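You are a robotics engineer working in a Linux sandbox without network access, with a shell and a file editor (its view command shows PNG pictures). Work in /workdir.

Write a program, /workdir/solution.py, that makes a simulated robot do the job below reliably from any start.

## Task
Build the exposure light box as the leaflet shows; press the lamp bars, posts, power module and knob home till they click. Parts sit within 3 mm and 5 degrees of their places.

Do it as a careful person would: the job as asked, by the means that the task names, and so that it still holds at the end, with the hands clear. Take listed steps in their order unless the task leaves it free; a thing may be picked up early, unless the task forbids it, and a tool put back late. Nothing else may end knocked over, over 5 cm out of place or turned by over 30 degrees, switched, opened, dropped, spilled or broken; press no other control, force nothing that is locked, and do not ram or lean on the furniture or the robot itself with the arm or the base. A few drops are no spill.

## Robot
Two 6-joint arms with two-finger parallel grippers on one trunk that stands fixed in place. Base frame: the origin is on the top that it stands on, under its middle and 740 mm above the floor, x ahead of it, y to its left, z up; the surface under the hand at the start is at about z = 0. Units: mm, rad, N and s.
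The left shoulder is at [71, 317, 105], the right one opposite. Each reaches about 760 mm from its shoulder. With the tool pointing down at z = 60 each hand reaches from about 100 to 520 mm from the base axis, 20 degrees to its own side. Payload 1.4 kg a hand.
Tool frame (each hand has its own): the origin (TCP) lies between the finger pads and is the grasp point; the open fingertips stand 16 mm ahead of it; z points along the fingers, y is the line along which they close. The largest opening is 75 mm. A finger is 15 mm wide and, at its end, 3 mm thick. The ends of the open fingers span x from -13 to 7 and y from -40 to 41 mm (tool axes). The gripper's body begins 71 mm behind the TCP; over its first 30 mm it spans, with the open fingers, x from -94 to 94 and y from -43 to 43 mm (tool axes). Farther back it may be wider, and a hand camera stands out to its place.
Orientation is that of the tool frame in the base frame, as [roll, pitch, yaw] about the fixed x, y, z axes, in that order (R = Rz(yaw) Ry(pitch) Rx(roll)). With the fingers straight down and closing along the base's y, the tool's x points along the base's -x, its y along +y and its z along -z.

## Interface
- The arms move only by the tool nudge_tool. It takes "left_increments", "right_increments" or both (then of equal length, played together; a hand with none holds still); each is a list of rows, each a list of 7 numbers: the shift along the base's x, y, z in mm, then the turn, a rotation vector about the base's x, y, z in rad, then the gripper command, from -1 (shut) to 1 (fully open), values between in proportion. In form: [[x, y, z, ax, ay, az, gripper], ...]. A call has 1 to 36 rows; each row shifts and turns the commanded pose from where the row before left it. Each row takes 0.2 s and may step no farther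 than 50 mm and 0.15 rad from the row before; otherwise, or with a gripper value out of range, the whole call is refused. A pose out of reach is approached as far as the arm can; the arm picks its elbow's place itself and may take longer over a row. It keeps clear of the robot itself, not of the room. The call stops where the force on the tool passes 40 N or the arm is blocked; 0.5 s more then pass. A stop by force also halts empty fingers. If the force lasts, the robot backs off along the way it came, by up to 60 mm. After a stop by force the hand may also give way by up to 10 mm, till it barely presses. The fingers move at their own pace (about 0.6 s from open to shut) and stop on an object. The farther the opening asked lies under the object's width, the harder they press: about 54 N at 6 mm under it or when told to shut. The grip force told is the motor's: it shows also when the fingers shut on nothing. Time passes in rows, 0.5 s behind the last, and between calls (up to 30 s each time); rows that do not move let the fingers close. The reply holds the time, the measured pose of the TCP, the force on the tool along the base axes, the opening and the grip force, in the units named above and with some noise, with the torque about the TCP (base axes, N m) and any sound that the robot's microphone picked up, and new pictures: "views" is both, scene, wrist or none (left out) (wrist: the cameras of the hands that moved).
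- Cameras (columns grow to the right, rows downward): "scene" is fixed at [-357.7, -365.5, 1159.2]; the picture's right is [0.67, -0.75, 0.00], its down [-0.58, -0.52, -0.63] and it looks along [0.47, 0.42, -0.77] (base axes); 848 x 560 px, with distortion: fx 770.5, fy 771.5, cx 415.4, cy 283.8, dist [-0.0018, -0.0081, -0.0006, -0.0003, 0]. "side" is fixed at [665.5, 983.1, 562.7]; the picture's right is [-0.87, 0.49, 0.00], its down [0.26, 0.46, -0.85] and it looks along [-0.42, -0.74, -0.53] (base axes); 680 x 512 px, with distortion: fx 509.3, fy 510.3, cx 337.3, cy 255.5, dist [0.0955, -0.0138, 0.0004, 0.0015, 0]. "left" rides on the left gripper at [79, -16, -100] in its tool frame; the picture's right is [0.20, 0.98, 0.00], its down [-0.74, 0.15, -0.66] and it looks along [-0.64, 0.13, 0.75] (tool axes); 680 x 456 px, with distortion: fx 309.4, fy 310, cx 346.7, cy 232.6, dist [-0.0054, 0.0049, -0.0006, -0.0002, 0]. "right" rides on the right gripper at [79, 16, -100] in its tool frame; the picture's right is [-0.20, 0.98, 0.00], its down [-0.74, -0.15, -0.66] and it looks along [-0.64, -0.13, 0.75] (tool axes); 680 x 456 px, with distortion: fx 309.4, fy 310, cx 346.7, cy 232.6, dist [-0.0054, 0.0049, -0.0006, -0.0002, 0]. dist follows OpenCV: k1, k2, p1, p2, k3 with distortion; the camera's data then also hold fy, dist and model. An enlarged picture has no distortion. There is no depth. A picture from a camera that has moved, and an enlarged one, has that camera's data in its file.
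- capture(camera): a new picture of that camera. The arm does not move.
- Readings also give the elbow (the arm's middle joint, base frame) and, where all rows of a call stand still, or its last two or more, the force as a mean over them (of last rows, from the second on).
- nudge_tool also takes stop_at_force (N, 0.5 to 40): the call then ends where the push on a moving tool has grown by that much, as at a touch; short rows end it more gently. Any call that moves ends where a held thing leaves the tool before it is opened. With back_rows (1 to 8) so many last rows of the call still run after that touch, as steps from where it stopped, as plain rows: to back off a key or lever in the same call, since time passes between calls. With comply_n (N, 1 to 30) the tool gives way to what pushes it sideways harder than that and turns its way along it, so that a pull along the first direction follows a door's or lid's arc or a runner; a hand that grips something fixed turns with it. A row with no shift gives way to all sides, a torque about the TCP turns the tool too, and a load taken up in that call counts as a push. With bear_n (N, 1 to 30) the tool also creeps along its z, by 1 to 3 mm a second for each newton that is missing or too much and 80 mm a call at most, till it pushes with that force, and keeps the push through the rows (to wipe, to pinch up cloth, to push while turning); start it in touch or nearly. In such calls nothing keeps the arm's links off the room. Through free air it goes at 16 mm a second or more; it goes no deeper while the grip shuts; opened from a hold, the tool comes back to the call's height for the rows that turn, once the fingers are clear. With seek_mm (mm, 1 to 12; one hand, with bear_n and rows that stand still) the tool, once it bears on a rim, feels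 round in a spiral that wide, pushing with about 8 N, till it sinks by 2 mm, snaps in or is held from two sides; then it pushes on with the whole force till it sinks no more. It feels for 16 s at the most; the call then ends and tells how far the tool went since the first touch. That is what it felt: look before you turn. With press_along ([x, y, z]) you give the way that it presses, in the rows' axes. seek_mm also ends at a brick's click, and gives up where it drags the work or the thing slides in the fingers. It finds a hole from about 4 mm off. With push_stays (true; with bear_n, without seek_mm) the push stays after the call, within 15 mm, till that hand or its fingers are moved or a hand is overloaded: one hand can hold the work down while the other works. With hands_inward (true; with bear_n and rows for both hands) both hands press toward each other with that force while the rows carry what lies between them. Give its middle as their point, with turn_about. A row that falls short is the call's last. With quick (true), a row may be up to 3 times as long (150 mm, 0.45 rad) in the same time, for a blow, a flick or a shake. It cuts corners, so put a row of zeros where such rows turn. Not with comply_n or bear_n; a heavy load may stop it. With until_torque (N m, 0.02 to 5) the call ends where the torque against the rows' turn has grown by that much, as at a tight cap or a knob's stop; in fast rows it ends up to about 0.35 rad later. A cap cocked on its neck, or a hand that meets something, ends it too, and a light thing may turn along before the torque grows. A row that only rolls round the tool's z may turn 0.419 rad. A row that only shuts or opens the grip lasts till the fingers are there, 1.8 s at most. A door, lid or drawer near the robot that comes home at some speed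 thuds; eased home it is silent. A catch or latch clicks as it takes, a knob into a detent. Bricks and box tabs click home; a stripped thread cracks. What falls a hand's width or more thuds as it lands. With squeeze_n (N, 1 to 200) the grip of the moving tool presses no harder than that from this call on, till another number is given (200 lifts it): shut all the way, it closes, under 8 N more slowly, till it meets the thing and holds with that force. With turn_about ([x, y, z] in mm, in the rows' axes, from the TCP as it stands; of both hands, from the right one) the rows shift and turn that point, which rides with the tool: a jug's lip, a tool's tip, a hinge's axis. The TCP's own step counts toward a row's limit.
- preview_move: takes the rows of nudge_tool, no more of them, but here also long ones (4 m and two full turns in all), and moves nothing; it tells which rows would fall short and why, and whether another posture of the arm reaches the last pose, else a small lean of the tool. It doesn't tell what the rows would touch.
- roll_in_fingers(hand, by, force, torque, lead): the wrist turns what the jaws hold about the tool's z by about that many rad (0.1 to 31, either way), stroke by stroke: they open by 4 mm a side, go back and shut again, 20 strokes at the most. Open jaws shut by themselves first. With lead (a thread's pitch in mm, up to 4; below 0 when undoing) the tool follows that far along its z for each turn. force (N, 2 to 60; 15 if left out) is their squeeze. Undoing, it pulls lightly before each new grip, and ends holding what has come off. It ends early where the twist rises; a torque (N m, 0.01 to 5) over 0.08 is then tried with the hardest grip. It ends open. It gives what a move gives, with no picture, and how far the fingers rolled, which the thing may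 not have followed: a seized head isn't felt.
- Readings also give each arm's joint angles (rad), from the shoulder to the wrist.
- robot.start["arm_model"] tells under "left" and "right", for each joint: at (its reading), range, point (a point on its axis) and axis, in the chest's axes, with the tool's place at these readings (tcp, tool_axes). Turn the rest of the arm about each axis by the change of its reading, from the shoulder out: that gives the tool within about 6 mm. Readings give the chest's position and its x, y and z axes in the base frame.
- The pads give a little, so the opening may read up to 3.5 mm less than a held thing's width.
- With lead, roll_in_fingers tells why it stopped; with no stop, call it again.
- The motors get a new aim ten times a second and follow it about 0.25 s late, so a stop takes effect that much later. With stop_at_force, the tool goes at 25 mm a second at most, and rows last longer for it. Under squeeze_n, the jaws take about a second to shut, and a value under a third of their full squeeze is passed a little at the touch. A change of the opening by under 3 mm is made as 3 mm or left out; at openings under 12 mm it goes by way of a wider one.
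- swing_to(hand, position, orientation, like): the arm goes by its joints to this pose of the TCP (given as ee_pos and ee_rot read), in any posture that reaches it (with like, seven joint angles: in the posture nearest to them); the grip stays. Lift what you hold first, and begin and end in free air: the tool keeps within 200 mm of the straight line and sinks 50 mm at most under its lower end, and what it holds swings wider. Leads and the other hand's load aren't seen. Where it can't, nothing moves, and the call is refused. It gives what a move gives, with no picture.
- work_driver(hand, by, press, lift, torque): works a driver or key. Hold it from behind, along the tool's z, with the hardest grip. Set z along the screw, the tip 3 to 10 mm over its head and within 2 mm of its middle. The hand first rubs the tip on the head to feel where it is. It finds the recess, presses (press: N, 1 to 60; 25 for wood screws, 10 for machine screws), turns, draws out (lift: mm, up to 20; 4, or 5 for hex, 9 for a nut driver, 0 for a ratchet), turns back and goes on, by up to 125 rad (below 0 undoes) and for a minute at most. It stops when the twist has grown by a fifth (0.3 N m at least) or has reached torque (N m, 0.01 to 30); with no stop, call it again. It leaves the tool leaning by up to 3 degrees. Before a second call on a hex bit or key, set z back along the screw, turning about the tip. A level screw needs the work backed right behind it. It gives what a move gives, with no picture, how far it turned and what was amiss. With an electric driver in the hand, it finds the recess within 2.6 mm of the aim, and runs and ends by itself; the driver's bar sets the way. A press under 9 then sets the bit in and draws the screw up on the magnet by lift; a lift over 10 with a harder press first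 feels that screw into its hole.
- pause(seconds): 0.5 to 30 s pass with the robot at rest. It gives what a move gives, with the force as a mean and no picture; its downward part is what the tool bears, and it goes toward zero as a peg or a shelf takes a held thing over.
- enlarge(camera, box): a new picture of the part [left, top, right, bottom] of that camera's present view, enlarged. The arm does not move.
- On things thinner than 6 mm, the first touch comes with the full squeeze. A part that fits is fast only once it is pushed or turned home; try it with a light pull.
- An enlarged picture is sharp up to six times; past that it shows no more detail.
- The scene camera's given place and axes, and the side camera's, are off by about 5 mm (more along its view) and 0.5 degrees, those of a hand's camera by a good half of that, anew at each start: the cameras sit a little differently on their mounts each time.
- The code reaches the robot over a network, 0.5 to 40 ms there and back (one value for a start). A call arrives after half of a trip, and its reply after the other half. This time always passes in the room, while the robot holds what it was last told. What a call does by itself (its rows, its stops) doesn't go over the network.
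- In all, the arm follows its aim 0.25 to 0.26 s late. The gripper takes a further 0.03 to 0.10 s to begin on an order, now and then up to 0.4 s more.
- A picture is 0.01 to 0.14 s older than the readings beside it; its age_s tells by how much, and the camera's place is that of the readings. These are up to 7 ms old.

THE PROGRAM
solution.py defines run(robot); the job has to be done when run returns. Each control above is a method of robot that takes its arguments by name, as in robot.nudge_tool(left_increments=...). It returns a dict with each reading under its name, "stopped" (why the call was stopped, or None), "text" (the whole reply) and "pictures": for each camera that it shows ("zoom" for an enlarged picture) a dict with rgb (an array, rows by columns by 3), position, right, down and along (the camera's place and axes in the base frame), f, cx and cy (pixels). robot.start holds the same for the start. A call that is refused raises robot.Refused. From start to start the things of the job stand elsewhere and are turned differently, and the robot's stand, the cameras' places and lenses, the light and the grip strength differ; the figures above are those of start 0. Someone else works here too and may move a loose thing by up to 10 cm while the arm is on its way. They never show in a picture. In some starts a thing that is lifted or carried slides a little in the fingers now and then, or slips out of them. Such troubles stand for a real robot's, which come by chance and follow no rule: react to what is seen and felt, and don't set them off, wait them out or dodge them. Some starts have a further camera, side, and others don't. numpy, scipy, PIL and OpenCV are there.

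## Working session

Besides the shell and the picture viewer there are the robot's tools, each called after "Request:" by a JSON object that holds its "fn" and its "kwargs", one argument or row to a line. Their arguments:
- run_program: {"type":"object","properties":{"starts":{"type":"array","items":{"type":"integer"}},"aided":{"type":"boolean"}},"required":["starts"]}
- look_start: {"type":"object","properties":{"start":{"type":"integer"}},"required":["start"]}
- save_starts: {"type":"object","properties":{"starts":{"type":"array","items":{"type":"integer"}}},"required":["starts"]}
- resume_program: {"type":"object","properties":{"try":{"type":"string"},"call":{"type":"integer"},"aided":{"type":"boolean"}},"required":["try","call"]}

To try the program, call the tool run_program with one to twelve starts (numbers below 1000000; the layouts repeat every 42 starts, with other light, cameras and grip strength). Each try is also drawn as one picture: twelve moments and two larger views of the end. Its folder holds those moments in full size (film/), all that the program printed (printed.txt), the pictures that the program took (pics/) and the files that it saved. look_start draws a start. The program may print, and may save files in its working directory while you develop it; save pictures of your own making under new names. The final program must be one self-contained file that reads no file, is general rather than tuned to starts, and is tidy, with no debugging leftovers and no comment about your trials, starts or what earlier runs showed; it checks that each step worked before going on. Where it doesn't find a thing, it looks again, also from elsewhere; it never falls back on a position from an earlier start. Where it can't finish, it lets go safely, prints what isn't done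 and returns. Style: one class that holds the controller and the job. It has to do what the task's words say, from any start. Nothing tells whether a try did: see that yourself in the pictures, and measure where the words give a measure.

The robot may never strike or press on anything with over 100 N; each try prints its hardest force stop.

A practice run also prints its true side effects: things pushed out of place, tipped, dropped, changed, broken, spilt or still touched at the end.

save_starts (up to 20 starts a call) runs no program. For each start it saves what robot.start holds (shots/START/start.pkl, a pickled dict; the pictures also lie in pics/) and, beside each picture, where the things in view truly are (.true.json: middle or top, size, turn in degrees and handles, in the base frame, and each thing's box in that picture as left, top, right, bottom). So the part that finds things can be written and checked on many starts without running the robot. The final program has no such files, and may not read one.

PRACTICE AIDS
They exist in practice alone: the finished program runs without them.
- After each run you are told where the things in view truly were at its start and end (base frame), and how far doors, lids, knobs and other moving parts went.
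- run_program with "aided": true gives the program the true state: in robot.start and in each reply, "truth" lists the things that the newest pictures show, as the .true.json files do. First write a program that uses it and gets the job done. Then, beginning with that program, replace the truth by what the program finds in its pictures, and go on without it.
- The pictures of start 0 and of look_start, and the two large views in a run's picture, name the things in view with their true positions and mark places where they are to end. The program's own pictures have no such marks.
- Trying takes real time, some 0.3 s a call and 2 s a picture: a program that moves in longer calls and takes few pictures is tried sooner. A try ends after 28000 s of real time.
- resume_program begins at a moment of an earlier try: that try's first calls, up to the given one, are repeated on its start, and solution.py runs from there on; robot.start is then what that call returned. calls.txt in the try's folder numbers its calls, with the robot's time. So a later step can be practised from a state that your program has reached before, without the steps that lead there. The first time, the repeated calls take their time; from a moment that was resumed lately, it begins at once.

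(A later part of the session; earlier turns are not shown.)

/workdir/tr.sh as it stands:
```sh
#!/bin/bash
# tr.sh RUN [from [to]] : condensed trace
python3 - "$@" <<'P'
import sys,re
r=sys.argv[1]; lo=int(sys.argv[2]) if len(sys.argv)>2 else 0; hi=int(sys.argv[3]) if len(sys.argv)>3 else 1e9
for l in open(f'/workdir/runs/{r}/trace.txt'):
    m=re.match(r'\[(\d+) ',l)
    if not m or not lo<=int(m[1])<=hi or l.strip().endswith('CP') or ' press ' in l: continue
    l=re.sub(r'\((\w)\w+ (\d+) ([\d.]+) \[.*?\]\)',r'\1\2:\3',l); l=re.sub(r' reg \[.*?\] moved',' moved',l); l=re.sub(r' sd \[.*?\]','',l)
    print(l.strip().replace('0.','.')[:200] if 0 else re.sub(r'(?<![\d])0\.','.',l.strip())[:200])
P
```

```bash
cd /workdir && ./tr.sh 025_start44 | grep -vE "^\[[0-9]+ t[0-9]+\] (sight (left|right)|scan|left|right|scene|side)" | sed -n '1,140p' | cut -c1-230
```

```text
[59 t126] found pressure lid .9 .82 714.27 [255.01  24.95   8.04] [-. -.  1.]
[59 t126] found glass top .88 .9 1259.47 [-289.93    8.22    9.29] [-. -.  1.]
[59 t126] found timer knob .89 .99 105.7 [-219.88 -271.69    .02] [.   .01 1.  ]
[59 t126] found power module .94 .8 414.87 [-119.53 -392.23    .4 ] [ .   -.01  1.  ]
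[59 t126] found lamp bar .86 .87 509.9 [ 271.92 -243.62    7.6 ] [-.1   .02  .99]
[59 t126] found lamp bar .84 .84 383.54 [249.97 -77.62   9.15] [-.    .02  1.  ]
[59 t126] found lamp bar .87 .81 344.95 [ 250.04 -120.83    9.07] [-.    .05  1.  ]
[59 t126] found lamp bar .85 .78 302.61 [465.25 -14.73   7.29] [-.   -1.    .04]
[59 t126] rack .79 .87 [-291.02 -161.2     8.83]
[59 t126] rack .82 .92 [395.66 -94.87   9.03]
[59 t126] plan lamp bar 3.59 [(right [272.0 -244.0 8.0] 24 11.9 [0 0 0]) (right [.0 54.0 33.0] 30 1.5 .0)]
[63 t151] inspect lamp bar [236 1 -2 -4] .86 .9 [s234:.85 s234:.81 r234:.93] moved [.2 -.2 .1 -.1 .6 .1] true ([.6 -.4 -.3] .3 6)
[63 t151] plan lamp bar 3.6 [(right [272.0 -244.0 8.0] 24 12.2 [0 0 0]) (right [.0 54.0 33.0] 30 1.5 .0)]
[71 t158] sight .86 .92 [s233:.85 s202:.78 r213:.95] moved [-.1 0 .1 0 -.2 .0] true ([.5 -.4 -.3] .3 6)
[73 t162] at grasp [.29 .28 .87]
[74 t164] shut 15.0 [.4 -.8 .1 .3 -.2 -.1]
[80 t168] hold 15.0 [.86] .85 [r115:.89 s117:.9 s82:.78] moved [-.7 .1 -.1 .1 -.1 -.2] true ([-.4 -.6 .7] .1 6)
[80 t168] plan lamp bar 1.84 [(right [.0 54.0 33.0] 30 1.6 .0)]
[87 t180] hold 15.0 [.81 .81 .81] .75 [l143:.85 r123:.87 s40:.56 s23:.69] moved [-9.1 4.3 .9 -.4 1.1 1.0] true ([.4 .1 .1] .1 1)
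[94 t185] hold 15.0 [.81 .81 .81] .8 [l153:.82 r124:.85 s39:.61 s25:.85] moved [3.4 -1.5 .8 .4 -.2 -.4] true ([.3 -.1 .4] .2 1)
[101 t190] hold 15.0 [.8 .8 .8] .78 [l151:.79 r126:.88 s37:.54 s24:.84] moved [-1.9 .6 -.3 0 .1 .2] true ([.2 .6 .3] .5 0)
[108 t194] hold 15.0 [.82 .82 .82] .79 [l148:.83 r124:.89 s40:.54 s26:.87] moved [.5 .3 .1 0 0 -.1] true ([.4 .1 .9] .4 0)
[110 t199] land 0 [-1.4 .9 -3.5 .1 .3 -.1] 3.12 [1.3 .4 . ]
[111 t200] lowered [-2.5 1.1 1.1 .1 .3 -.2] [-4.3 -.4  .8] 15.0
[122 t210] sight .94 .94 [l187:.95 s83:.98 r119:.96 s88:.88] moved [0 .3 .4 .1 0 -.6] true ([.5 .3 .4] -.2 0)
[122 t210] SEATED lamp bar True [0 .3 .4 .1 0 -.6]
[122 t210] plan lamp bar 2.45 [(right [250.0 -121.0 9.0] 3 7.2 [0 0 0]) (right [.0 18.0 33.0] 0 2.8 .0)]
[126 t215] inspect lamp bar [193 119 114 120] .83 .85 [s198:.96 s190:.69 r214:.83] moved [-.2 -1.0 -.1 -3.3 0 -.0] true ([-.3 -.3 -.0] .4 0)
[126 t215] plan lamp bar 2.48 [(right [250.0 -122.0 9.0] 0 7.8 [0 0 0]) (right [.0 18.0 33.0] 0 2.8 .0)]
[135 t224] sight .76 .86 [r210:.53 l161:.93 s186:.75 s145:.94] moved [-.2 -.3 -.2 -.2 .1 -.1] true ([-.4 -.5 -.2] .3 0)
[137 t228] at grasp [.45 .54 .89]
[138 t230] shut 15.0 [3.2 3.2 1.2 .2 -.2 .1]
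[145 t234] hold 15.0 [.66 .78 .78] .83 [l170:.7 r181:.93 s180:.64 s125:.89] moved [-3.8 -2.5 -1.3 -.4 .2 -.4] true ([-.1 .2 .2] 0 0)
[145 t234] plan lamp bar 1.06 [(right [.0 18.0 33.0] 0 4.0 .0)]
[152 t241] hold 15.0 [.81 .81 .81] .83 [l171:.8 r176:.88 s117:.9 s33:.25] moved [-.2 1.2 -.6 0 -.1 .1] true ([-.5 -.3 -.2] -.5 0)
[159 t246] hold 15.0 [.86] .82 [l180:.85 r176:.96 s117:.91 s36:.27] moved [1.4 -.6 .4 0 -.1 -.1] true ([.1 -.5 .2] 0 0)
[161 t251] land 0 [-.6 0 -3.6 -.2 -.2 -.2] 3.34 [ .7 -.7  1. ]
[162 t252] lowered [-.5 -.3 1.5 .1 -.1 -.2] [.3 .1 3.5] 15.0
[176 t267] sight .91 .96 [s137:.97 l182:.98 r189:.9 s19:.1] moved [-.1 .2 .2 0 0 -.3] true ([.1 .5 .2] .1 0)
[176 t267] SEATED lamp bar True [-.1 .2 .2 0 0 -.3]
[176 t267] plan lamp bar 2.27 [(right [250.0 -78.0 9.0] 1 7.8 [0 0 0]) (right [.0 -18.0 33.0] 0 2.8 .0)]
[180 t271] inspect lamp bar [191 108 119 107] .82 .88 [r238:.78 s216:.78 s151:.96] moved [-.1 -.1 -.1 -.4 .1 -.0] true ([.2 .3 .0] .3 0)
[180 t271] plan lamp bar 2.28 [(right [250.0 -78.0 9.0] 1 7.7 [0 0 0]) (right [.0 -18.0 33.0] 0 2.8 .0)]
[189 t278] sight .86 .87 [l169:.95 r190:.94 s193:.72 s135:.86] moved [-.2 -.3 -.2 -1.0 .1 .0] true ([.1 .1 -.2] .3 0)
[191 t282] at grasp [-.53  .07  .34]
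[192 t284] shut 15.0 [-2.0 1.6 0 -.1 .3 -.1]
[199 t288] hold 15.0 [.82 .82 .82] .81 [l142:.88 r183:.91 s171:.63 s105:.88] moved [2.2 -1.4 -.4 -.8 -.2 -.3] true ([-.5 .1 .3] .1 1)
[199 t288] plan lamp bar .86 [(right [.0 -18.0 33.0] 1 3.0 .0)]
[206 t296] hold 15.0 [.86] .87 [r172:.84 l152:.95 s103:.85 s159:.81] moved [.1 .9 .5 .2 -.2 .1] true ([-.5 -.2 .2] -.3 0)
[213 t300] hold 15.0 [.87] .88 [r174:.95 l153:.94 s149:.68 s96:.9] moved [.6 .3 .1 -.1 0 .0] true ([-.1 -.3 .4] .3 0)
[215 t305] land 0 [-.5 .3 -3.5 0 .1 -.1] 3.34 [ .  -.8  2.3]
[216 t306] lowered [-.6 .1 1.2 0 0 -.2] [1.1 .1 3. ] 15.0
[230 t320] sight .91 .94 [l195:.95 s133:.96 r181:.82 s155:.92] moved [.0 .2 .3 .4 0 -.3] true ([-.3 -.2 .3] .1 0)
[230 t320] SEATED lamp bar True [.0 .2 .3 .4 0 -.3]
[230 t320] plan lamp bar 17.8 [(right [465.0 -15.0 7.0] 10 4.4 [.1 0 .0]) (right [403.0 -361.0 6.0] 59 .3 7) (right [403.0 -361.0 .0] 0 7.8 np.int64(4)) (right [.0 -54.0 33.0] 0 2.8 .0)]
[234 t328] inspect lamp bar [116 80 104 114] .7 .91 [s268:.75 r129:.68 s72:.58] moved [1.0 0 .9 -.5 2.3 -.2] true ([1.2 .2 .2] -.4 90)
[234 t328] plan lamp bar 17.94 [(right [466.0 -15.0 8.0] 10 5.5 [.1 0 .0]) (right [187.0 -285.0 6.0] 59 .3 7) (right [187.0 -285.0 .0] 0 7.8 np.int64(4)) (right [.0 -54.0 33.0] 0 2.8 .0)]
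[243 t338] sight .71 .88 [s248:.69 r113:.74 s64:.81 l81:.67] moved [.0 -.1 -.4 .6 -2.9 .0] true ([1.2 .1 .2] -.4 90)
[245 t342] at grasp [.   1.33 .44]
[247 t345] shut 15.3 [-1.8 -.4 -5.0 -1.0 1.6 .3]
[255 t350] hold 15.3 [.68 .71 .67] .9 [s192:.8 s134:.56 r70:.61 l102:.83] moved [-3.2 -.9 4.6 -.3 1.8 .3] true ([2.4 .8 .6] .5 84)
[255 t350] plan lamp bar 19.86 [(right [246.0 -304.0 8.0] 10 1.7 np.int64(6)) (right [246.0 -304.0 8.0] 0 7.8 np.int64(6)) (right [285.0 -285.0 6.0] 58 .9 7) (right [285.0 -285.0 .0] 0 7.8 np.int64(4)
[262 t366] plan lamp bar 12.95 [(right [247.0 -303.0 8.0] 0 7.8 [0 0 0]) (right [305.0 -265.0 6.0] 58 .9 7) (right [305.0 -265.0 .0] 0 7.8 np.int64(4)) (right [.0 -54.0 33.0] 0 2.8 .0)]
[266 t372] inspect lamp bar [94 65 83 93] .62 .92 [s249:.51 r127:.76 s86:.74] moved [5.1 -1.4 .2 2.3 -2.1 -.5] true ([-3.2 1.6 .6] .2 90)
[266 t372] plan lamp bar 12.98 [(right [252.0 -305.0 8.0] 3 7.7 [0 0 0]) (right [266.0 -189.0 15.0] 58 .9 7) (right [266.0 -189.0 9.0] 0 7.8 np.int64(4)) (right [.0 -54.0 33.0] 0 2.8 .0)]
[275 t381] sight .74 .93 [s245:.74 r218:.61 l89:.9 s84:.87] moved [3.2 -1.1 -.6 .4 -.5 -.2] true ([0 .5 .1] 0 90)
[277 t385] at grasp [.7  .05 .25]
[278 t387] shut 15.3 [4.1 .4 -1.0 0 .4 -.1]
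[285 t391] hold 15.3 [.73 .73 .72] .95 [s215:.75 r136:.71 l100:.74 s97:.7] moved [1.0 -1.1 .4 .3 -.8 -.1] true ([.6 -.2 .2] -.1 90)
[285 t391] plan lamp bar 10.71 [(right [187.0 -151.0 15.0] 58 .8 7) (right [187.0 -151.0 9.0] 0 7.8 np.int64(4)) (right [.0 -54.0 33.0] 0 2.8 .0)]
[292 t408] plan lamp bar 2.08 [(right [185.0 -146.0 9.0] 0 7.8 [0 0 0]) (right [.0 -54.0 33.0] 0 2.8 .0)]
[296 t412] inspect lamp bar [35 147 161 155] .89 .99 [s165:.81 r168:.9 s124:.98] moved [-2.8 8.1 16.1 -166.3 -67.1 .1] true ([-.1 -.2 .1] .2 90)
[296 t412] plan lamp bar 30.07 [(right [182.0 -138.0 25.0] 10 7.0 [0 0 0]) (right [466.0 -319.0 17.0] 59 .5 7) (right [462.0 -323.0 8.0] 0 7.8 np.int64(6)) (right [285.0 -361.0 6.0] 58 .9 7) (right [2
[305 t426] sight .81 .94 [r156:.78 l139:.75 s88:.9 s68:.92] moved [-.1 .2 -.3 1.8 .8 .0] true ([-.4 .2 -.1] .2 90)
[307 t430] at grasp [-.22 -.16  1.02]
[308 t432] shut 15.3 [-.7 .5 -.1 -.1 0 -.1]
[315 t436] hold 15.0 [.81 .81 .81] .92 [l144:.78 s109:.8 r114:.79 s56:.98] moved [-.2 -.3 -.1 -.1 0 -.2] true ([.1 0 .7] -.1 90)
[315 t436] plan lamp bar 21.91 [(right [283.0 -299.0 17.0] 59 .7 7) (right [285.0 -304.0 8.0] 0 7.8 np.int64(6)) (right [325.0 -342.0 6.0] 58 .9 7) (right [325.0 -342.0 .0] 0 7.8 np.int64(4)) (right [
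[322 t452] plan lamp bar 12.96 [(right [283.0 -298.0 8.0] 0 7.8 [0 0 0]) (right [285.0 -265.0 6.0] 58 .9 7) (right [285.0 -265.0 .0] 0 7.8 np.int64(4)) (right [.0 -54.0 33.0] 0 2.8 .0)]
[326 t458] inspect lamp bar [3 3 8 11] .4 .16 [s176:.37 s172:.38 r115:.47] moved [-1.5 6.6 8.0 -79.3 -42.4 -.1] true ([8.0 -14.1 .0] .4 90)
[336 t479] found lamp bar .79 .96 471.97 [ 277.2  -284.88    8.  ] [-. -1.  .]
[336 t479] plan lamp bar 12.95 [(right [277.0 -285.0 8.0] 0 7.8 [0 0 0]) (right [246.0 -285.0 6.0] 58 .9 7) (right [246.0 -285.0 .0] 0 7.8 np.int64(4)) (right [.0 -54.0 33.0] 0 2.8 .0)]
[340 t487] inspect lamp bar [170 139 163 159] .83 .9 [s224:.87 s157:.83 r154:.76] moved [-.2 -.1 -.2 .4 .3 .0] true ([0 -.2 -.1] .4 90)
[340 t487] plan lamp bar 12.97 [(right [277.0 -285.0 8.0] 1 7.6 [0 0 0]) (right [344.0 -323.0 6.0] 58 .9 7) (right [344.0 -323.0 .0] 0 7.8 np.int64(4)) (right [.0 -54.0 33.0] 0 2.8 .0)]
[348 t497] sight .81 .94 [r185:.71 s153:.9 s111:.85] moved [.0 .1 0 -.2 .1 .0] true ([.0 -.1 -.1] .4 90)
[350 t501] at grasp [-.91  .29  .73]
[351 t503] shut 15.0 [-.7 1.4 .9 0 .1 -.2]
[357 t507] hold 15.0 [.81 .81 .81] .97 [s115:.89 r135:.74 s96:.82] moved [.2 -.3 -.7 -.3 -.3 -.3] true ([-.3 .2 .4] -.2 90)
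[357 t507] plan lamp bar 10.34 [(right [325.0 -285.0 6.0] 59 1.5 7) (right [325.0 -285.0 .0] 0 7.8 np.int64(4)) (right [.0 -54.0 33.0] 0 2.8 .0)]
[364 t522] plan lamp bar 2.05 [(right [323.0 -281.0 .0] 0 7.8 [0 0 0]) (right [.0 -54.0 33.0] 0 2.8 .0)]
[368 t527] inspect lamp bar [4 1 13 9] .38 .23 [s154:.29 s131:.46 r141:.42] moved [-.8 -.8 15.9 -179.5 -5.1 2.2] true ([-.7 -14.5 -.1] .1 90)
[377 t541] found lamp bar .68 .97 535.19 [ 322.78 -266.87    .04] [-.    .01  1.  ]
[377 t541] plan lamp bar 2.06 [(right [323.0 -267.0 .0] 1 7.7 [0 0 0]) (right [.0 -54.0 33.0] 0 2.8 .0)]
[381 t547] inspect lamp bar [125 156 158 167] .84 .92 [s182:.92 s197:.88 r138:.68] moved [-.1 -8.5 7.8 -89.8 -2.1 .1] true ([-.6 -.4 -.0] -.3 90)
[381 t547] plan lamp bar 13.08 [(right [323.0 -275.0 8.0] 1 7.6 [0 0 0]) (right [462.0 -342.0 6.0] 58 .9 7) (right [462.0 -342.0 .0] 0 7.8 np.int64(4)) (right [.0 -54.0 33.0] 0 2.8 .0)]
[389 t557] sight .81 .93 [r196:.74 s144:.87 s153:.86] moved [.2 .2 .2 -.4 -.2 .0] true ([-.4 -.2 .0] -.3 90)
[391 t561] at grasp [ 1.32  .94 -.1 ]
[392 t563] shut 15.3 [.8 2.8 -.7 .2 .2 -.2]
[398 t567] hold 15.0 [.81 .81 .81] .92 [r137:.75 s108:.89 s103:.83] moved [-.2 -.2 .5 -.2 -.7 .1] true ([-.1 -.2 .3] .5 89)
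[398 t567] MISHAP RuntimeError(a lamp bar gets no nearer to its place)
[401 t571] plan lamp bar 11.06 [(right [305.0 -380.0 6.0] 59 .7 7) (right [305.0 -380.0 .0] 0 7.8 np.int64(4)) (right [.0 -54.0 33.0] 0 2.8 .0)]
[408 t586] plan lamp bar 2.14 [(right [307.0 -375.0 .0] 0 7.8 [0 0 0]) (right [.0 -54.0 33.0] 0 2.8 .0)]
[412 t591] inspect lamp bar [1 5 7 30] .39 .63 [s248:.39 r136:.39] moved [-1.0 -7.6 6.5 -78.1 17.4 -.2] true ([-3.0 -12.8 -.1] .6 90)
[421 t603] found lamp bar .75 .85 509.69 [ 310.27 -370.5     8.23] [ .   -1.    .02]
[421 t603] plan lamp bar 13.26 [(right [310.0 -371.0 8.0] 1 8.0 [0 0 0]) (right [207.0 -170.0 15.0] 58 .9 7) (right [207.0 -170.0 9.0] 10 8.5 np.int64(4)) (right [.0 -54.0 33.0] 10 3.5 .0)]
[425 t611] inspect lamp bar [143 104 128 122] .82 .91 [s246:.8 r187:.84 s22:.96] moved [-.4 .3 .1 -.6 .2 .1] true ([.8 -.2 .4] .5 90)
[425 t611] plan lamp bar 13.1 [(right [310.0 -370.0 8.0] 0 8.2 [0 0 0]) (right [403.0 -380.0 6.0] 58 .9 7) (right [403.0 -380.0 .0] 0 7.8 np.int64(4)) (right [.0 -54.0 33.0] 0 2.8 .0)]
[433 t621] sight .82 .88 [s219:.83 r204:.78 s22:.96] moved [-.2 .1 0 -.4 .1 -.0] true ([.6 0 .3] .4 90)
[435 t625] at grasp [-1.37 -.82 -.42]
[436 t627] shut 15.0 [-1.3 1.0 -.4 0 .2 -.1]
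[442 t631] hold 15.0 [.82 .8 .82] .91 [s193:.86 r136:.75 s14:.93] moved [.7 -.5 -.1 -.3 0 -.2] true ([-.1 .2 .2] .2 90)
[442 t631] plan lamp bar 10.77 [(right [443.0 -380.0 6.0] 59 1.2 7) (right [443.0 -380.0 .0] 0 7.8 np.int64(4)) (right [.0 -54.0 33.0] 0 2.8 .0)]
[449 t646] plan lamp bar 2.29 [(right [447.0 -375.0 .0] 0 7.8 [0 0 0]) (right [.0 -54.0 33.0] 0 2.8 .0)]
[453 t651] inspect lamp bar [7 18 18 12] .34 .49 [s268:.31 r144:.4] moved [-5.5 -5.4 7.6 -64.1 60.3 .0] true ([-11.7 -8.9 -.1] .1 90)
[462 t665] found lamp bar .7 .9 603.59 [ 460.3  -364.72    .71] [.   .05 1.  ]
[462 t665] plan lamp bar 2.2 [(right [460.0 -365.0 1.0] 3 7.8 [0 0 0]) (right [.0 -54.0 33.0] 0 2.8 .0)]
[466 t671] inspect lamp bar [92 100 111 134] .81 .93 [s267:.72 r170:.96] moved [-6.8 -6.8 7.7 -67.3 63.7 -.1] true ([.5 .5 .4] 0 90)
[466 t671] plan lamp bar 13.44 [(right [453.0 -371.0 8.0] 0 8.2 [0 0 0]) (right [443.0 -380.0 6.0] 58 .9 7) (right [443.0 -380.0 .0] 0 7.8 np.int64(4)) (right [.0 -54.0 33.0] 0 2.8 .0)]
[474 t681] sight .76 .93 [s255:.77 r211:.76] moved [.4 -.1 .2 -.2 .1 -.0] true ([.9 .4 .5] -.1 90)
[476 t685] at grasp [ 1.09 -.04  .29]
[477 t687] shut 15.0 [1.8 1.1 -2.0 -.1 0 -.1]
[483 t691] hold 15.0 [.81 .8 .81] .89 [s217:.8 r128:.83] moved [-.8 -.1 1.8 -.1 .1 -.1] true ([.3 .4 .2] -.2 90)
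[483 t691] plan lamp bar 11.14 [(right [325.0 -285.0 6.0] 59 .5 7) (right [325.0 -285.0 .0] 0 7.8 np.int64(4)) (right [.0 -54.0 33.0] 0 2.8 .0)]
[490 t707] plan lamp bar 2.18 [(right [325.0 -280.0 .0] 0 7.8 [0 0 0]) (right [.0 -54.0 33.0] 0 2.8 .0)]
[494 t711] inspect lamp bar [11 23 21 15] .38 .42 [s191:.14 r137:.54 s83:.68] moved [-2.0 -7.9 7.5 -86.1 26.5 -.5] true ([-4.0 -11.1 -.6] -.1 90)
[503 t725] found lamp bar .78 .91 358.71 [ 328.1  -275.57    7.22] [ .   -1.    .05]
[503 t725] plan lamp bar 13.23 [(right [328.0 -276.0 7.0] 3 6.8 [0 0 0]) (right [403.0 -323.0 6.0] 58 .9 7) (right [403.0 -323.0 .0] 0 9.3 np.int64(4)) (right [.0 -54.0 33.0] 0 4.3 .0)]
[507 t732] inspect lamp bar [136 105 129 129] .78 .92 [s219:.73 r138:.75 s106:.94] moved [-.6 0 .1 .2 0 .0] true ([0 1.0 -.2] -.1 90)
[507 t732] plan lamp bar 13.46 [(right [327.0 -276.0 7.0] 3 6.9 [0 0 0]) (right [423.0 -380.0 6.0] 58 .9 7) (right [423.0 -380.0 .0] 0 7.8 np.int64(4)) (right [.0 -54.0 33.0] 0 2.8 .0)]
[515 t742] sight .8 .89 [s222:.82 r135:.8 s115:.79] moved [.3 -.2 .6 -2.5 .7 -.0] true ([.3 .8 .0] -.1 90)
[517 t746] at grasp [-.56  .35  .46]
[518 t748] shut 15.3 [-.1 2.1 .8 0 .0 -.3]
[524 t752] hold 15.3 [.8 .81 .81] .93 [s199:.85 r110:.83 s105:.73] moved [1.5 -.9 -.1 -1.9 .5 -.2] true ([.8 .1 .5] .2 89)
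[524 t752] plan lamp bar 10.78 [(right [423.0 -380.0 6.0] 60 1.1 7) (right [423.0 -380.0 .0] 0 7.8 np.int64(4)) (right [.0 -54.0 33.0] 0 2.8 .0)]
[531 t768] plan lamp bar 2.25 [(right [424.0 -375.0 .0] 10 8.5 [0 0 0]) (right [.0 -54.0 33.0] 10 3.5 .0)]
[535 t772] inspect lamp bar [1 2 11 3] .42 .24 [s125:.45 r137:.4] moved [.9 -2.6 15.7 177.9 -27.2 .3] true ([-.8 -14.5 -.3] .6 90)
[544 t786] found lamp bar .88 .92 457.08 [ 425.83 -370.58    8.26] [ .01 -1.    .03]
[544 t786] plan lamp bar 13.38 [(right [426.0 -371.0 8.0] 2 7.9 [0 0 0]) (right [-108.0 -323.0 6.0] 58 .9 7) (right [-108.0 -323.0 .0] 0 7.8 np.int64(4)) (right [.0 -54.0 33.0] 0 2.8 .0)]
[548 t794] inspect lamp bar [140 103 118 123] .85 .92 [s252:.82 r172:.9] moved [-.7 -.3 .1 -1.0 .4 -.1] true ([.7 0 .4] .5 90)
[548 t794] plan lamp bar 13.38 [(right [425.0 -371.0 8.0] 0 8.1 [0 0 0]) (right [384.0 -380.0 6.0] 58 .9 7) (right [384.0 -380.0 .0] 0 7.8 np.int64(4)) (right [.0 -54.0 33.0] 0 2.8 .0)]
```

```bash
cd /workdir && ./tr.sh 025_start70 | grep -vE "^\[[0-9]+ t[0-9]+\] (sight (left|right)|scan|left|right|scene|side)" | grep -vE "\] (sight|at grasp)" | cut -c1-200; ./tr.sh 025_start44 860 | cut -c1-200 | tail -22
```

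```text
[55 t119] found pressure lid .9 .88 904.82 [254.86  25.37   7.66] [ . -.  1.]
[55 t119] found glass top .84 .79 1327.21 [-290.1     8.4     9.39] [-. -.  1.]
[55 t119] found timer knob .9 .99 111.44 [ 217.32 -262.06   -.12] [-.    .01  1.  ]
[55 t119] found power module .87 .99 502.43 [-201.23 -339.96    .36] [ .   -.01  1.  ]
[55 t119] found lamp bar .94 .88 459.64 [249.94 -77.06   9.04] [-.    .04  1.  ]
[55 t119] found lamp bar .76 .74 363.74 [ 252.69 -340.19    .24] [-.   -.01  1.  ]
[55 t119] found lamp bar .73 .63 347.45 [475.63 -61.57   5.36] [-.06  .11  .99]
[55 t119] found lamp bar .88 .87 192.91 [ 456.55 -210.55    6.72] [ .   -1.    .05]
[55 t119] rack .82 .94 [-290.66 -161.45    9.81]
[55 t119] rack .8 .9 [394.86 -94.36   8.09]
[55 t119] plan lamp bar 2.12 [(left [253.0 -340.0 .0] 1 7.9 [0 0 0]) (left [.0 54.0 33.0] 0 2.8 .0)]
[60 t147] inspect lamp bar [121 69 71 66] .92 .93 [l194:.97 s104:.85 s31:.85] moved [-.2 .2 -.3 .5 -.2 -.0] true ([.1 .1 -.1] .3 0)
[60 t147] plan lamp bar 2.12 [(left [253.0 -340.0 -.0] 0 7.7 [0 0 0]) (left [.0 54.0 33.0] 0 2.8 .0)]
[71 t160] shut 14.9 [.9 2.2 .3 .1 0 .0]
[76 t164] hold 14.9 [.82 .82 .82] .81 [l169:.84 s43:.78] moved [.5 -1.6 -.2 .4 -.5 .1] true ([.9 -.7 .0] -.4 0)
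[76 t164] plan lamp bar .94 [(left [.0 54.0 33.0] 1 2.8 .0)]
[83 t176] hold 14.9 [.79 .79 .79] .89 [s183:.67 l147:.97 r191:.75 s131:.82] moved [.5 2.2 -1.6 2.6 -.2 -.1] true ([.5 .9 .3] -.6 1)
[90 t181] hold 14.9 [.73 .73 .73] .9 [s185:.58 l148:.97 r192:.63 s143:.8] moved [.6 .7 -.7 .7 0 -.1] true ([.0 .6 .1] -.5 3)
[92 t186] land 0 [-1.0 .7 -.7 .7 .1 -.0] .47 [-3.6  .6 -.7]
[95 t191] land 1 [-.8 1.8 -.3 .6 .3 .0] -.16 [2.2 .9 2.7]
[98 t195] land 2 [-.1 1.2 -.7 .9 .1 .1] .42 [ .9 -.1  1.1]
[101 t200] land 3 [-.6 -.7 -.3 .7 .1 -.0] .09 [-2.6  .4  1.8]
[109 t205] hold 14.9 [.72 .72 .72] .89 [s188:.55 l149:.96 r192:.65 s149:.8] moved [.0 -.4 -.1 -.8 0 .1] true ([.0 0 .7] -.5 4)
[111 t210] land 4 [.8 -.5 -.4 .5 -.2 .2] .11 [-1.5  .3  1.4]
[114 t215] land 5 [.0 -.3 -.3 .4 0 .1] .17 [1.9 .  2.8]
[117 t220] land 6 [-.8 1.0 -1.0 .6 .1 .2] .7 [ 1.4 -.3  1.1]
[120 t225] land 7 [1.3 -.8 -.6 .4 .1 .1] .33 [1.6 .6 2.7]
[128 t230] hold 14.9 [.74 .74 .74] .9 [s188:.6 l148:.96 r192:.65 s143:.81] moved [.1 0 .1 .7 -.3 .1] true ([.7 .9 .9] .3 3)
[130 t234] land 8 [-.3 2.0 -.2 .7 .2 -.2] -.07 [ 1.6 -.4  2.2]
[133 t239] land 9 [.9 .4 -.3 .7 .2 .0] -.07 [ 1.2 -.3  .9]
[136 t244] land 10 [-.4 .8 -.5 .8 .1 -.2] .35 [1.5 .1 1.9]
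[139 t249] land 11 [-.2 -1.5 -.2 .5 -.1 .0] .07 [1.9 .5 2.3]
[147 t254] hold 14.9 [.74 .74 .74] .9 [s186:.62 l148:.96 r192:.68 s147:.78] moved [-.2 .4 -.1 .3 0 -.0] true ([.9 1.0 .0] .3 4)
[149 t259] land 12 [-1.3 1.3 .3 .9 .3 -.2] -.85 [ 4.7 -.4  1. ]
[152 t264] land 13 [-.1 -1.1 -.4 .5 0 -.2] .29 [ .3 -.2  2.5]
[155 t268] land 14 [2.3 .7 .5 .6 .1 -.1] -.82 [ 1.5 -.4  2.8]
[158 t273] land 15 [1.3 -2.0 -.2 .3 .1 -.1] .01 [1.1 .1 2.9]
[159 t275] MISHAP RuntimeError(the lamp bar does not go into its seat)
[162 t279] plan lamp bar .78 [(left [.0 54.0 33.0] 4 4.3 .0)]
[168 t290] hold 14.9 [.68 .68 .68] .9 [r199:.55 s193:.64 l172:.89] moved [2.5 1.3 .5 3.0 0 .1] true ([.6 -.3 .6] .3 4)
[174 t295] hold 14.9 [.71 .71 .71] .89 [r205:.55 s191:.65 l172:.96] moved [.4 .6 -.6 .7 0 -.1] true ([.7 -.4 .3] -.5 1)
[176 t299] land 0 [-.3 .4 -3.1 .1 0 -.0] 3.07 [ .6 -.6 -.7]
[177 t300] lowered [-.2 -.1 1.1 0 -.1 -.0] [-2.7 -1.6  .1] 14.9
[189 t313] SEATED lamp bar True [0 .4 .4 .4 0 -.0]
[189 t313] plan lamp bar 2.06 [(left [250.0 -77.0 9.0] 2 7.4 [0 0 0]) (left [.0 18.0 33.0] 0 2.8 .0)]
[189 t313] travel: no clear way for the left arm
[194 t327] inspect lamp bar [185 120 141 126] .87 .9 [s181:.9 l240:.82 s124:.93] moved [-.2 -.2 -.2 -1.2 .1 .0] true ([-.4 .2 -.2] .5 0)
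[194 t327] plan lamp bar 2.07 [(left [250.0 -77.0 9.0] 1 7.4 [0 0 0]) (left [.0 18.0 33.0] 0 2.8 .0)]
[205 t340] shut 14.9 [.0 1.3 .3 .1 .1 -.3]
[211 t344] hold 15.2 [.77 .77 .77] .82 [s158:.62 l170:.91 s59:.78] moved [.2 -.6 -.3 -.3 -.3 .4] true ([0 .6 -.1] .6 0)
[211 t344] plan lamp bar .78 [(left [.0 18.0 33.0] 0 3.0 .0)]
[218 t356] hold 15.2 [.81 .81 .81] .85 [s178:.64 r142:.92 l173:.96 s101:.71] moved [1.3 .4 .2 -.5 -.1 -.2] true ([.3 -.3 -.0] .4 0)
[225 t360] hold 15.2 [.77 .77 .77] .86 [r161:.91 s178:.57 l170:.96 s94:.61] moved [.3 0 .1 .3 -.1 -.0] true ([.5 -.6 .4] .3 0)
[227 t365] land 0 [-.1 .3 -3.7 0 0 -.2] 3.68 [ .  -.5  1.1]
[228 t366] lowered [0 .4 1.1 .2 0 -.2] [ .7 -.5  3.5] 15.2
[242 t381] SEATED lamp bar True [-.1 .3 .1 .2 0 -.3]
[242 t381] plan lamp bar 2.6 [(left [476.0 -62.0 5.0] 18 6.9 [0 0 0]) (left [.0 -18.0 33.0] 20 2.9 .0)]
[242 t381] travel: no clear way for the left arm
[247 t393] inspect lamp bar [118 0 0 0] .85 .73 [l253:.94 s70:.77 s34:.34] moved [1.6 -1.0 -1.0 .3 -.1 .3] true ([1.5 -.3 -1.7] -.2 6)
[247 t393] plan lamp bar 2.61 [(left [477.0 -63.0 4.0] 18 6.4 [0 0 0]) (left [.0 -18.0 33.0] 20 2.9 .0)]
[258 t407] shut 15.2 [-1.5 3.5 .9 -.2 .1 .1]
[264 t411] hold 15.2 [.83 .83 .83] .8 [l174:.94 s105:.84 s142:.7] moved [-.3 -2.0 .6 -.5 0 .5] true ([.1 .3 -.3] .3 6)
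[264 t411] plan lamp bar .89 [(left [.0 -18.0 33.0] 20 2.2 .0)]
[271 t425] hold 15.2 [.74 .74 .74] .9 [s189:.64 l182:.96 r194:.72 s126:.6] moved [-.3 -.9 1.4 -.2 0 -.3] true ([-.2 .1 -.0] -.1 0)
[278 t430] hold 14.9 [.73 .73 .73] .89 [l179:.95 s184:.59 r193:.69 s127:.68] moved [.4 .1 0 -.1 0 .1] true ([.2 -.6 .3] -.5 0)
[280 t435] land 0 [-.3 .1 -3.5 .1 0 -.2] 3.44 [ 1.8 -.4  1.8]
[281 t436] lowered [-.1 0 1.3 .1 0 -.2] [ 1.2 -.2  3.9] 14.9
[297 t454] SEATED lamp bar True [-.1 .2 .1 .1 0 -.4]
[297 t454] plan lamp bar 12.9 [(right [457.0 -211.0 7.0] 3 4.7 [0 0 0]) (right [226.0 -132.0 15.0] 58 .9 7) (left [226.0 -132.0 9.0] 0 7.8 np.int64(4)) (left [.0 -54.0 33.0] 0 2.8 .0)]
[300 t461] inspect lamp bar [52 36 44 56] .8 .98 [r154:.79 s32:.88] moved [7.6 1.0 8.9 -14.7 88.7 -.1] true ([1.7 .3 -.4] -.2 90)
[300 t461] plan lamp bar 29.82 [(left [464.0 -210.0 16.0] 10 6.0 [0 0 0]) (left [542.0 -126.0 17.0] 59 .5 7) (right [541.0 -132.0 8.0] 0 7.8 np.int64(6)) (right [187.0 -151.0 15.0] 58 .9 7) (left [187
[300 t461] travel: no clear way for the left arm
[304 t478] inspect lamp bar [82 92 73 86] .82 .98 [l225:.8 s68:.9] moved [-7.6 -.7 -8.5 14.6 -88.0 -.1] true ([1.6 .8 -.6] -.4 90)
[304 t478] plan lamp bar 13.04 [(left [456.0 -210.0 7.0] 2 6.2 [0 0 0]) (left [-266.0 -265.0 6.0] 58 .9 7) (left [-266.0 -265.0 .0] 0 7.8 np.int64(4)) (left [.0 -54.0 33.0] 0 2.8 .0)]
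[314 t494] shut 14.9 [.8 -.2 1.9 .2 0 .1]
[319 t498] hold 14.9 [.7 .7 .7] .95 [l116:.7 s77:.71] moved [-.2 .4 -.9 -.4 .2 .1] true ([1.2 .7 .5] -.1 90)
[319 t498] plan lamp bar 10.24 [(left [325.0 -361.0 6.0] 59 1.5 7) (left [325.0 -361.0 .0] 0 7.8 np.int64(4)) (left [.0 -54.0 33.0] 0 2.8 .0)]
[326 t514] plan lamp bar 2.04 [(left [327.0 -364.0 -.0] 0 5.1 [0 0 0]) (left [.0 -54.0 33.0] 0 2.8 .0)]
[329 t518] inspect lamp bar [2 8 4 5] .31 .49 [l203:.38 s70:.12] moved [6.1 -9.1 8.0 -74.1 -52.1 -.0] true ([-4.8 7.7 -.1] -.4 90)
[338 t532] found lamp bar .75 .96 277.4 [ 329.57 -368.6     7.95] [.   1.   .01]
[338 t532] plan lamp bar 13.68 [(left [330.0 -369.0 8.0] 1 7.9 [0 0 0]) (left [305.0 -361.0 6.0] 58 .9 7) (left [305.0 -361.0 .0] 0 7.8 np.int64(4)) (left [.0 -54.0 33.0] 0 2.8 .0)]
[342 t541] inspect lamp bar [74 56 69 72] .69 .9 [s139:.73 l153:.62 s15:.94] moved [-.6 .9 .3 .1 -.2 .2] true ([-.1 -.2 .3] -.4 90)
[342 t541] plan lamp bar 13.68 [(left [329.0 -368.0 8.0] 1 8.2 [0 0 0]) (left [-207.0 -265.0 6.0] 58 .9 7) (left [-207.0 -265.0 .0] 0 7.8 np.int64(4)) (left [.0 -54.0 33.0] 0 2.8 .0)]
[345 t548] MISHAP RuntimeError("the left arm was stopped: row 1 (row 1: the arm would meet the robots body; short by 7.0 mm and .017 rad)")
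[348 t552] plan lamp bar 13.98 [(left [329.0 -368.0 8.0] 1 8.2 [0 0 0]) (left [-89.0 -208.0 15.0] 58 .9 7) (left [-89.0 -208.0 9.0] 0 7.8 np.int64(4)) (left [.0 -54.0 33.0] 0 2.8 .0)]
[352 t558] inspect lamp bar [82 56 68 68] .76 .91 [s139:.71 l133:.8 s17:.92] moved [.2 -.4 -.1 0 .3 .1] true ([.1 -.5 .2] -.3 90)
[352 t558] plan lamp bar 14.11 [(left [329.0 -368.0 8.0] 0 8.0 [0 0 0]) (left [482.0 -304.0 6.0] 58 .9 7) (left [482.0 -304.0 .0] 0 7.8 np.int64(4)) (left [.0 -54.0 33.0] 0 2.8 .0)]
[355 t566] MISHAP RuntimeError("the left arm was stopped: row 1 (row 1: the arm would meet the robots body; short by 7.0 mm and .017 rad)")
[358 t570] plan lamp bar 14.3 [(left [329.0 -368.0 8.0] 0 8.0 [0 0 0]) (left [-325.0 -342.0 6.0] 58 .9 7) (left [-325.0 -342.0 .0] 10 7.0 np.int64(4)) (left [.0 -54.0 33.0] 10 2.0 .0)]
[362 t575] inspect lamp bar [98 72 85 88] .75 .92 [l207:.75 s139:.73 s14:.93] moved [.1 0 -.1 .1 -.1 -.1] true ([.1 -.5 .1] -.4 90)
[362 t575] plan lamp bar 14.26 [(left [329.0 -368.0 8.0] 0 8.0 [0 0 0]) (left [305.0 -342.0 6.0] 58 .9 7) (left [305.0 -342.0 .0] 10 8.2 np.int64(4)) (left [.0 -54.0 33.0] 10 3.2 .0)]
[365 t583] MISHAP RuntimeError("the left arm was stopped: row 1 (row 1: the arm would meet the robots body; short by 7.0 mm and .017 rad)")
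[368 t587] plan lamp bar 14.33 [(left [329.0 -368.0 8.0] 0 8.0 [0 0 0]) (left [285.0 -304.0 6.0] 58 .9 7) (left [285.0 -304.0 .0] 0 7.8 np.int64(4)) (left [.0 -54.0 33.0] 0 2.8 .0)]
[372 t593] inspect lamp bar [81 64 77 79] .76 .9 [s137:.74 l139:.78 s12:.92] moved [0 -.1 -.1 -.1 .2 .0] true ([.1 -.6 .0] -.3 90)
[372 t593] plan lamp bar 14.71 [(left [329.0 -368.0 8.0] 0 7.9 [0 0 0]) (left [-364.0 -323.0 6.0] 58 .9 7) (left [-364.0 -323.0 .0] 0 7.8 np.int64(4)) (left [.0 -54.0 33.0] 0 2.8 .0)]
[375 t600] MISHAP RuntimeError("the left arm was stopped: row 1 (row 1: the arm would meet the robots body; short by 8.0 mm and .035 rad)")
[378 t604] plan lamp bar 14.58 [(left [329.0 -368.0 8.0] 0 7.9 [0 0 0]) (left [-325.0 -323.0 6.0] 58 .9 7) (left [-325.0 -323.0 .0] 10 8.2 np.int64(4)) (left [.0 -54.0 33.0] 10 3.2 .0)]
[382 t610] inspect lamp bar [74 62 76 79] .93 .91 [s82:.9 l110:.97 s18:.93] moved [4.2 -6.4 7.9 71.8 51.2 -.0] true ([-.2 -.7 -.1] -.3 90)
[382 t610] plan lamp bar 31.41 [(left [333.0 -375.0 16.0] 10 4.2 [0 0 0]) (left [-310.0 -379.0 17.0] 59 .3 7) (left [-305.0 -380.0 8.0] 10 7.0 np.int64(6)) (left [344.0 -342.0 6.0] 59 .5 7) (left [344
[385 t623] MISHAP RuntimeError("the left arm was stopped: row 1 (row 1: the arm would meet the robots body; short by 8.0 mm and .017 rad)")
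[388 t627] plan lamp bar 31.36 [(left [333.0 -375.0 16.0] 10 4.2 [0 0 0]) (left [265.0 -184.0 26.0] 59 .3 7) (left [266.0 -189.0 17.0] 0 7.8 np.int64(6)) (left [521.0 -246.0 6.0] 58 .9 7) (left [521.0
[392 t639] inspect lamp bar [72 79 66 82] .78 .9 [s139:.72 l131:.82 s12:.92] moved [-4.4 7.0 -7.3 -71.8 -51.3 -.0] true ([-.1 0 .5] -.3 90)
[392 t639] plan lamp bar 14.74 [(left [329.0 -368.0 9.0] 10 2.0 [0 0 0]) (left [-384.0 -361.0 6.0] 59 .3 7) (left [-384.0 -361.0 .0] 20 7.9 np.int64(4)) (left [.0 -54.0 33.0] 20 2.9 .0)]
[395 t647] MISHAP RuntimeError("the left arm was stopped: row 1 (row 1: the arm would meet the robots body; short by 6.0 mm and .017 rad)")
[864 t1292] plan lamp bar 2.41 [(right [265.0 -184.0 9.0] 0 7.8 [0 0 0]) (right [.0 -54.0 33.0] 0 2.8 .0)]
[868 t1296] inspect lamp bar [131 59 145 140] .62 .95 [s210:.61 r248:.67 s191:.56] moved [-1.2 8.3 0 1.0 0 -.5] true ([.4 0 -.0] .2 90)
[868 t1296] plan lamp bar 2.27 [(right [264.0 -175.0 9.0] 1 7.6 [0 0 0]) (right [.0 -54.0 33.0] 0 2.8 .0)]
[876 t1304] sight .58 .95 [r245:.5 s191:.64 s113:.66] moved [0 0 .3 -.7 -.2 .1] true ([.3 .1 .3] .3 90)
[878 t1308] at grasp [-1.22  .31  .2 ]
[879 t1310] shut 15.3 [-2.1 1.0 -1.0 -.2 .3 .2]
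[885 t1314] hold 15.3 [.59 .59 .6] .97 [r181:.49 s153:.65 s107:.72] moved [2.4 -.4 1.1 0 -.5 -.2] true ([-.2 .1 .2] .2 90)
[885 t1314] MISHAP RuntimeError(a lamp bar gets no nearer to its place)
[888 t1319] plan lamp bar 1.37 [(right [.0 -54.0 33.0] 0 1.7 .0)]
[895 t1328] hold 15.0 [.46 .46 .46] .95 [l203:.6 r170:.46 s106:.47 s75:.1] moved [1.1 .3 .9 -1.8 0 -.0] true ([-.5 -.3 1.1] .4 91)
[895 t1328] MISHAP RuntimeError(the lamp bar is not made out in the fingers)
[899 t1335] plan lamp bar 1.1 [(right [.0 -54.0 33.0] 0 1.7 .0)]
[906 t1341] hold 15.0 [.48 .47 .47] .94 [r179:.5 l174:.55 s105:.4 s20:0] moved [.5 1.0 .9 .6 .1 .1] true ([-.6 .1 .3] .6 90)
[906 t1341] MISHAP RuntimeError(the lamp bar is not made out in the fingers)
```

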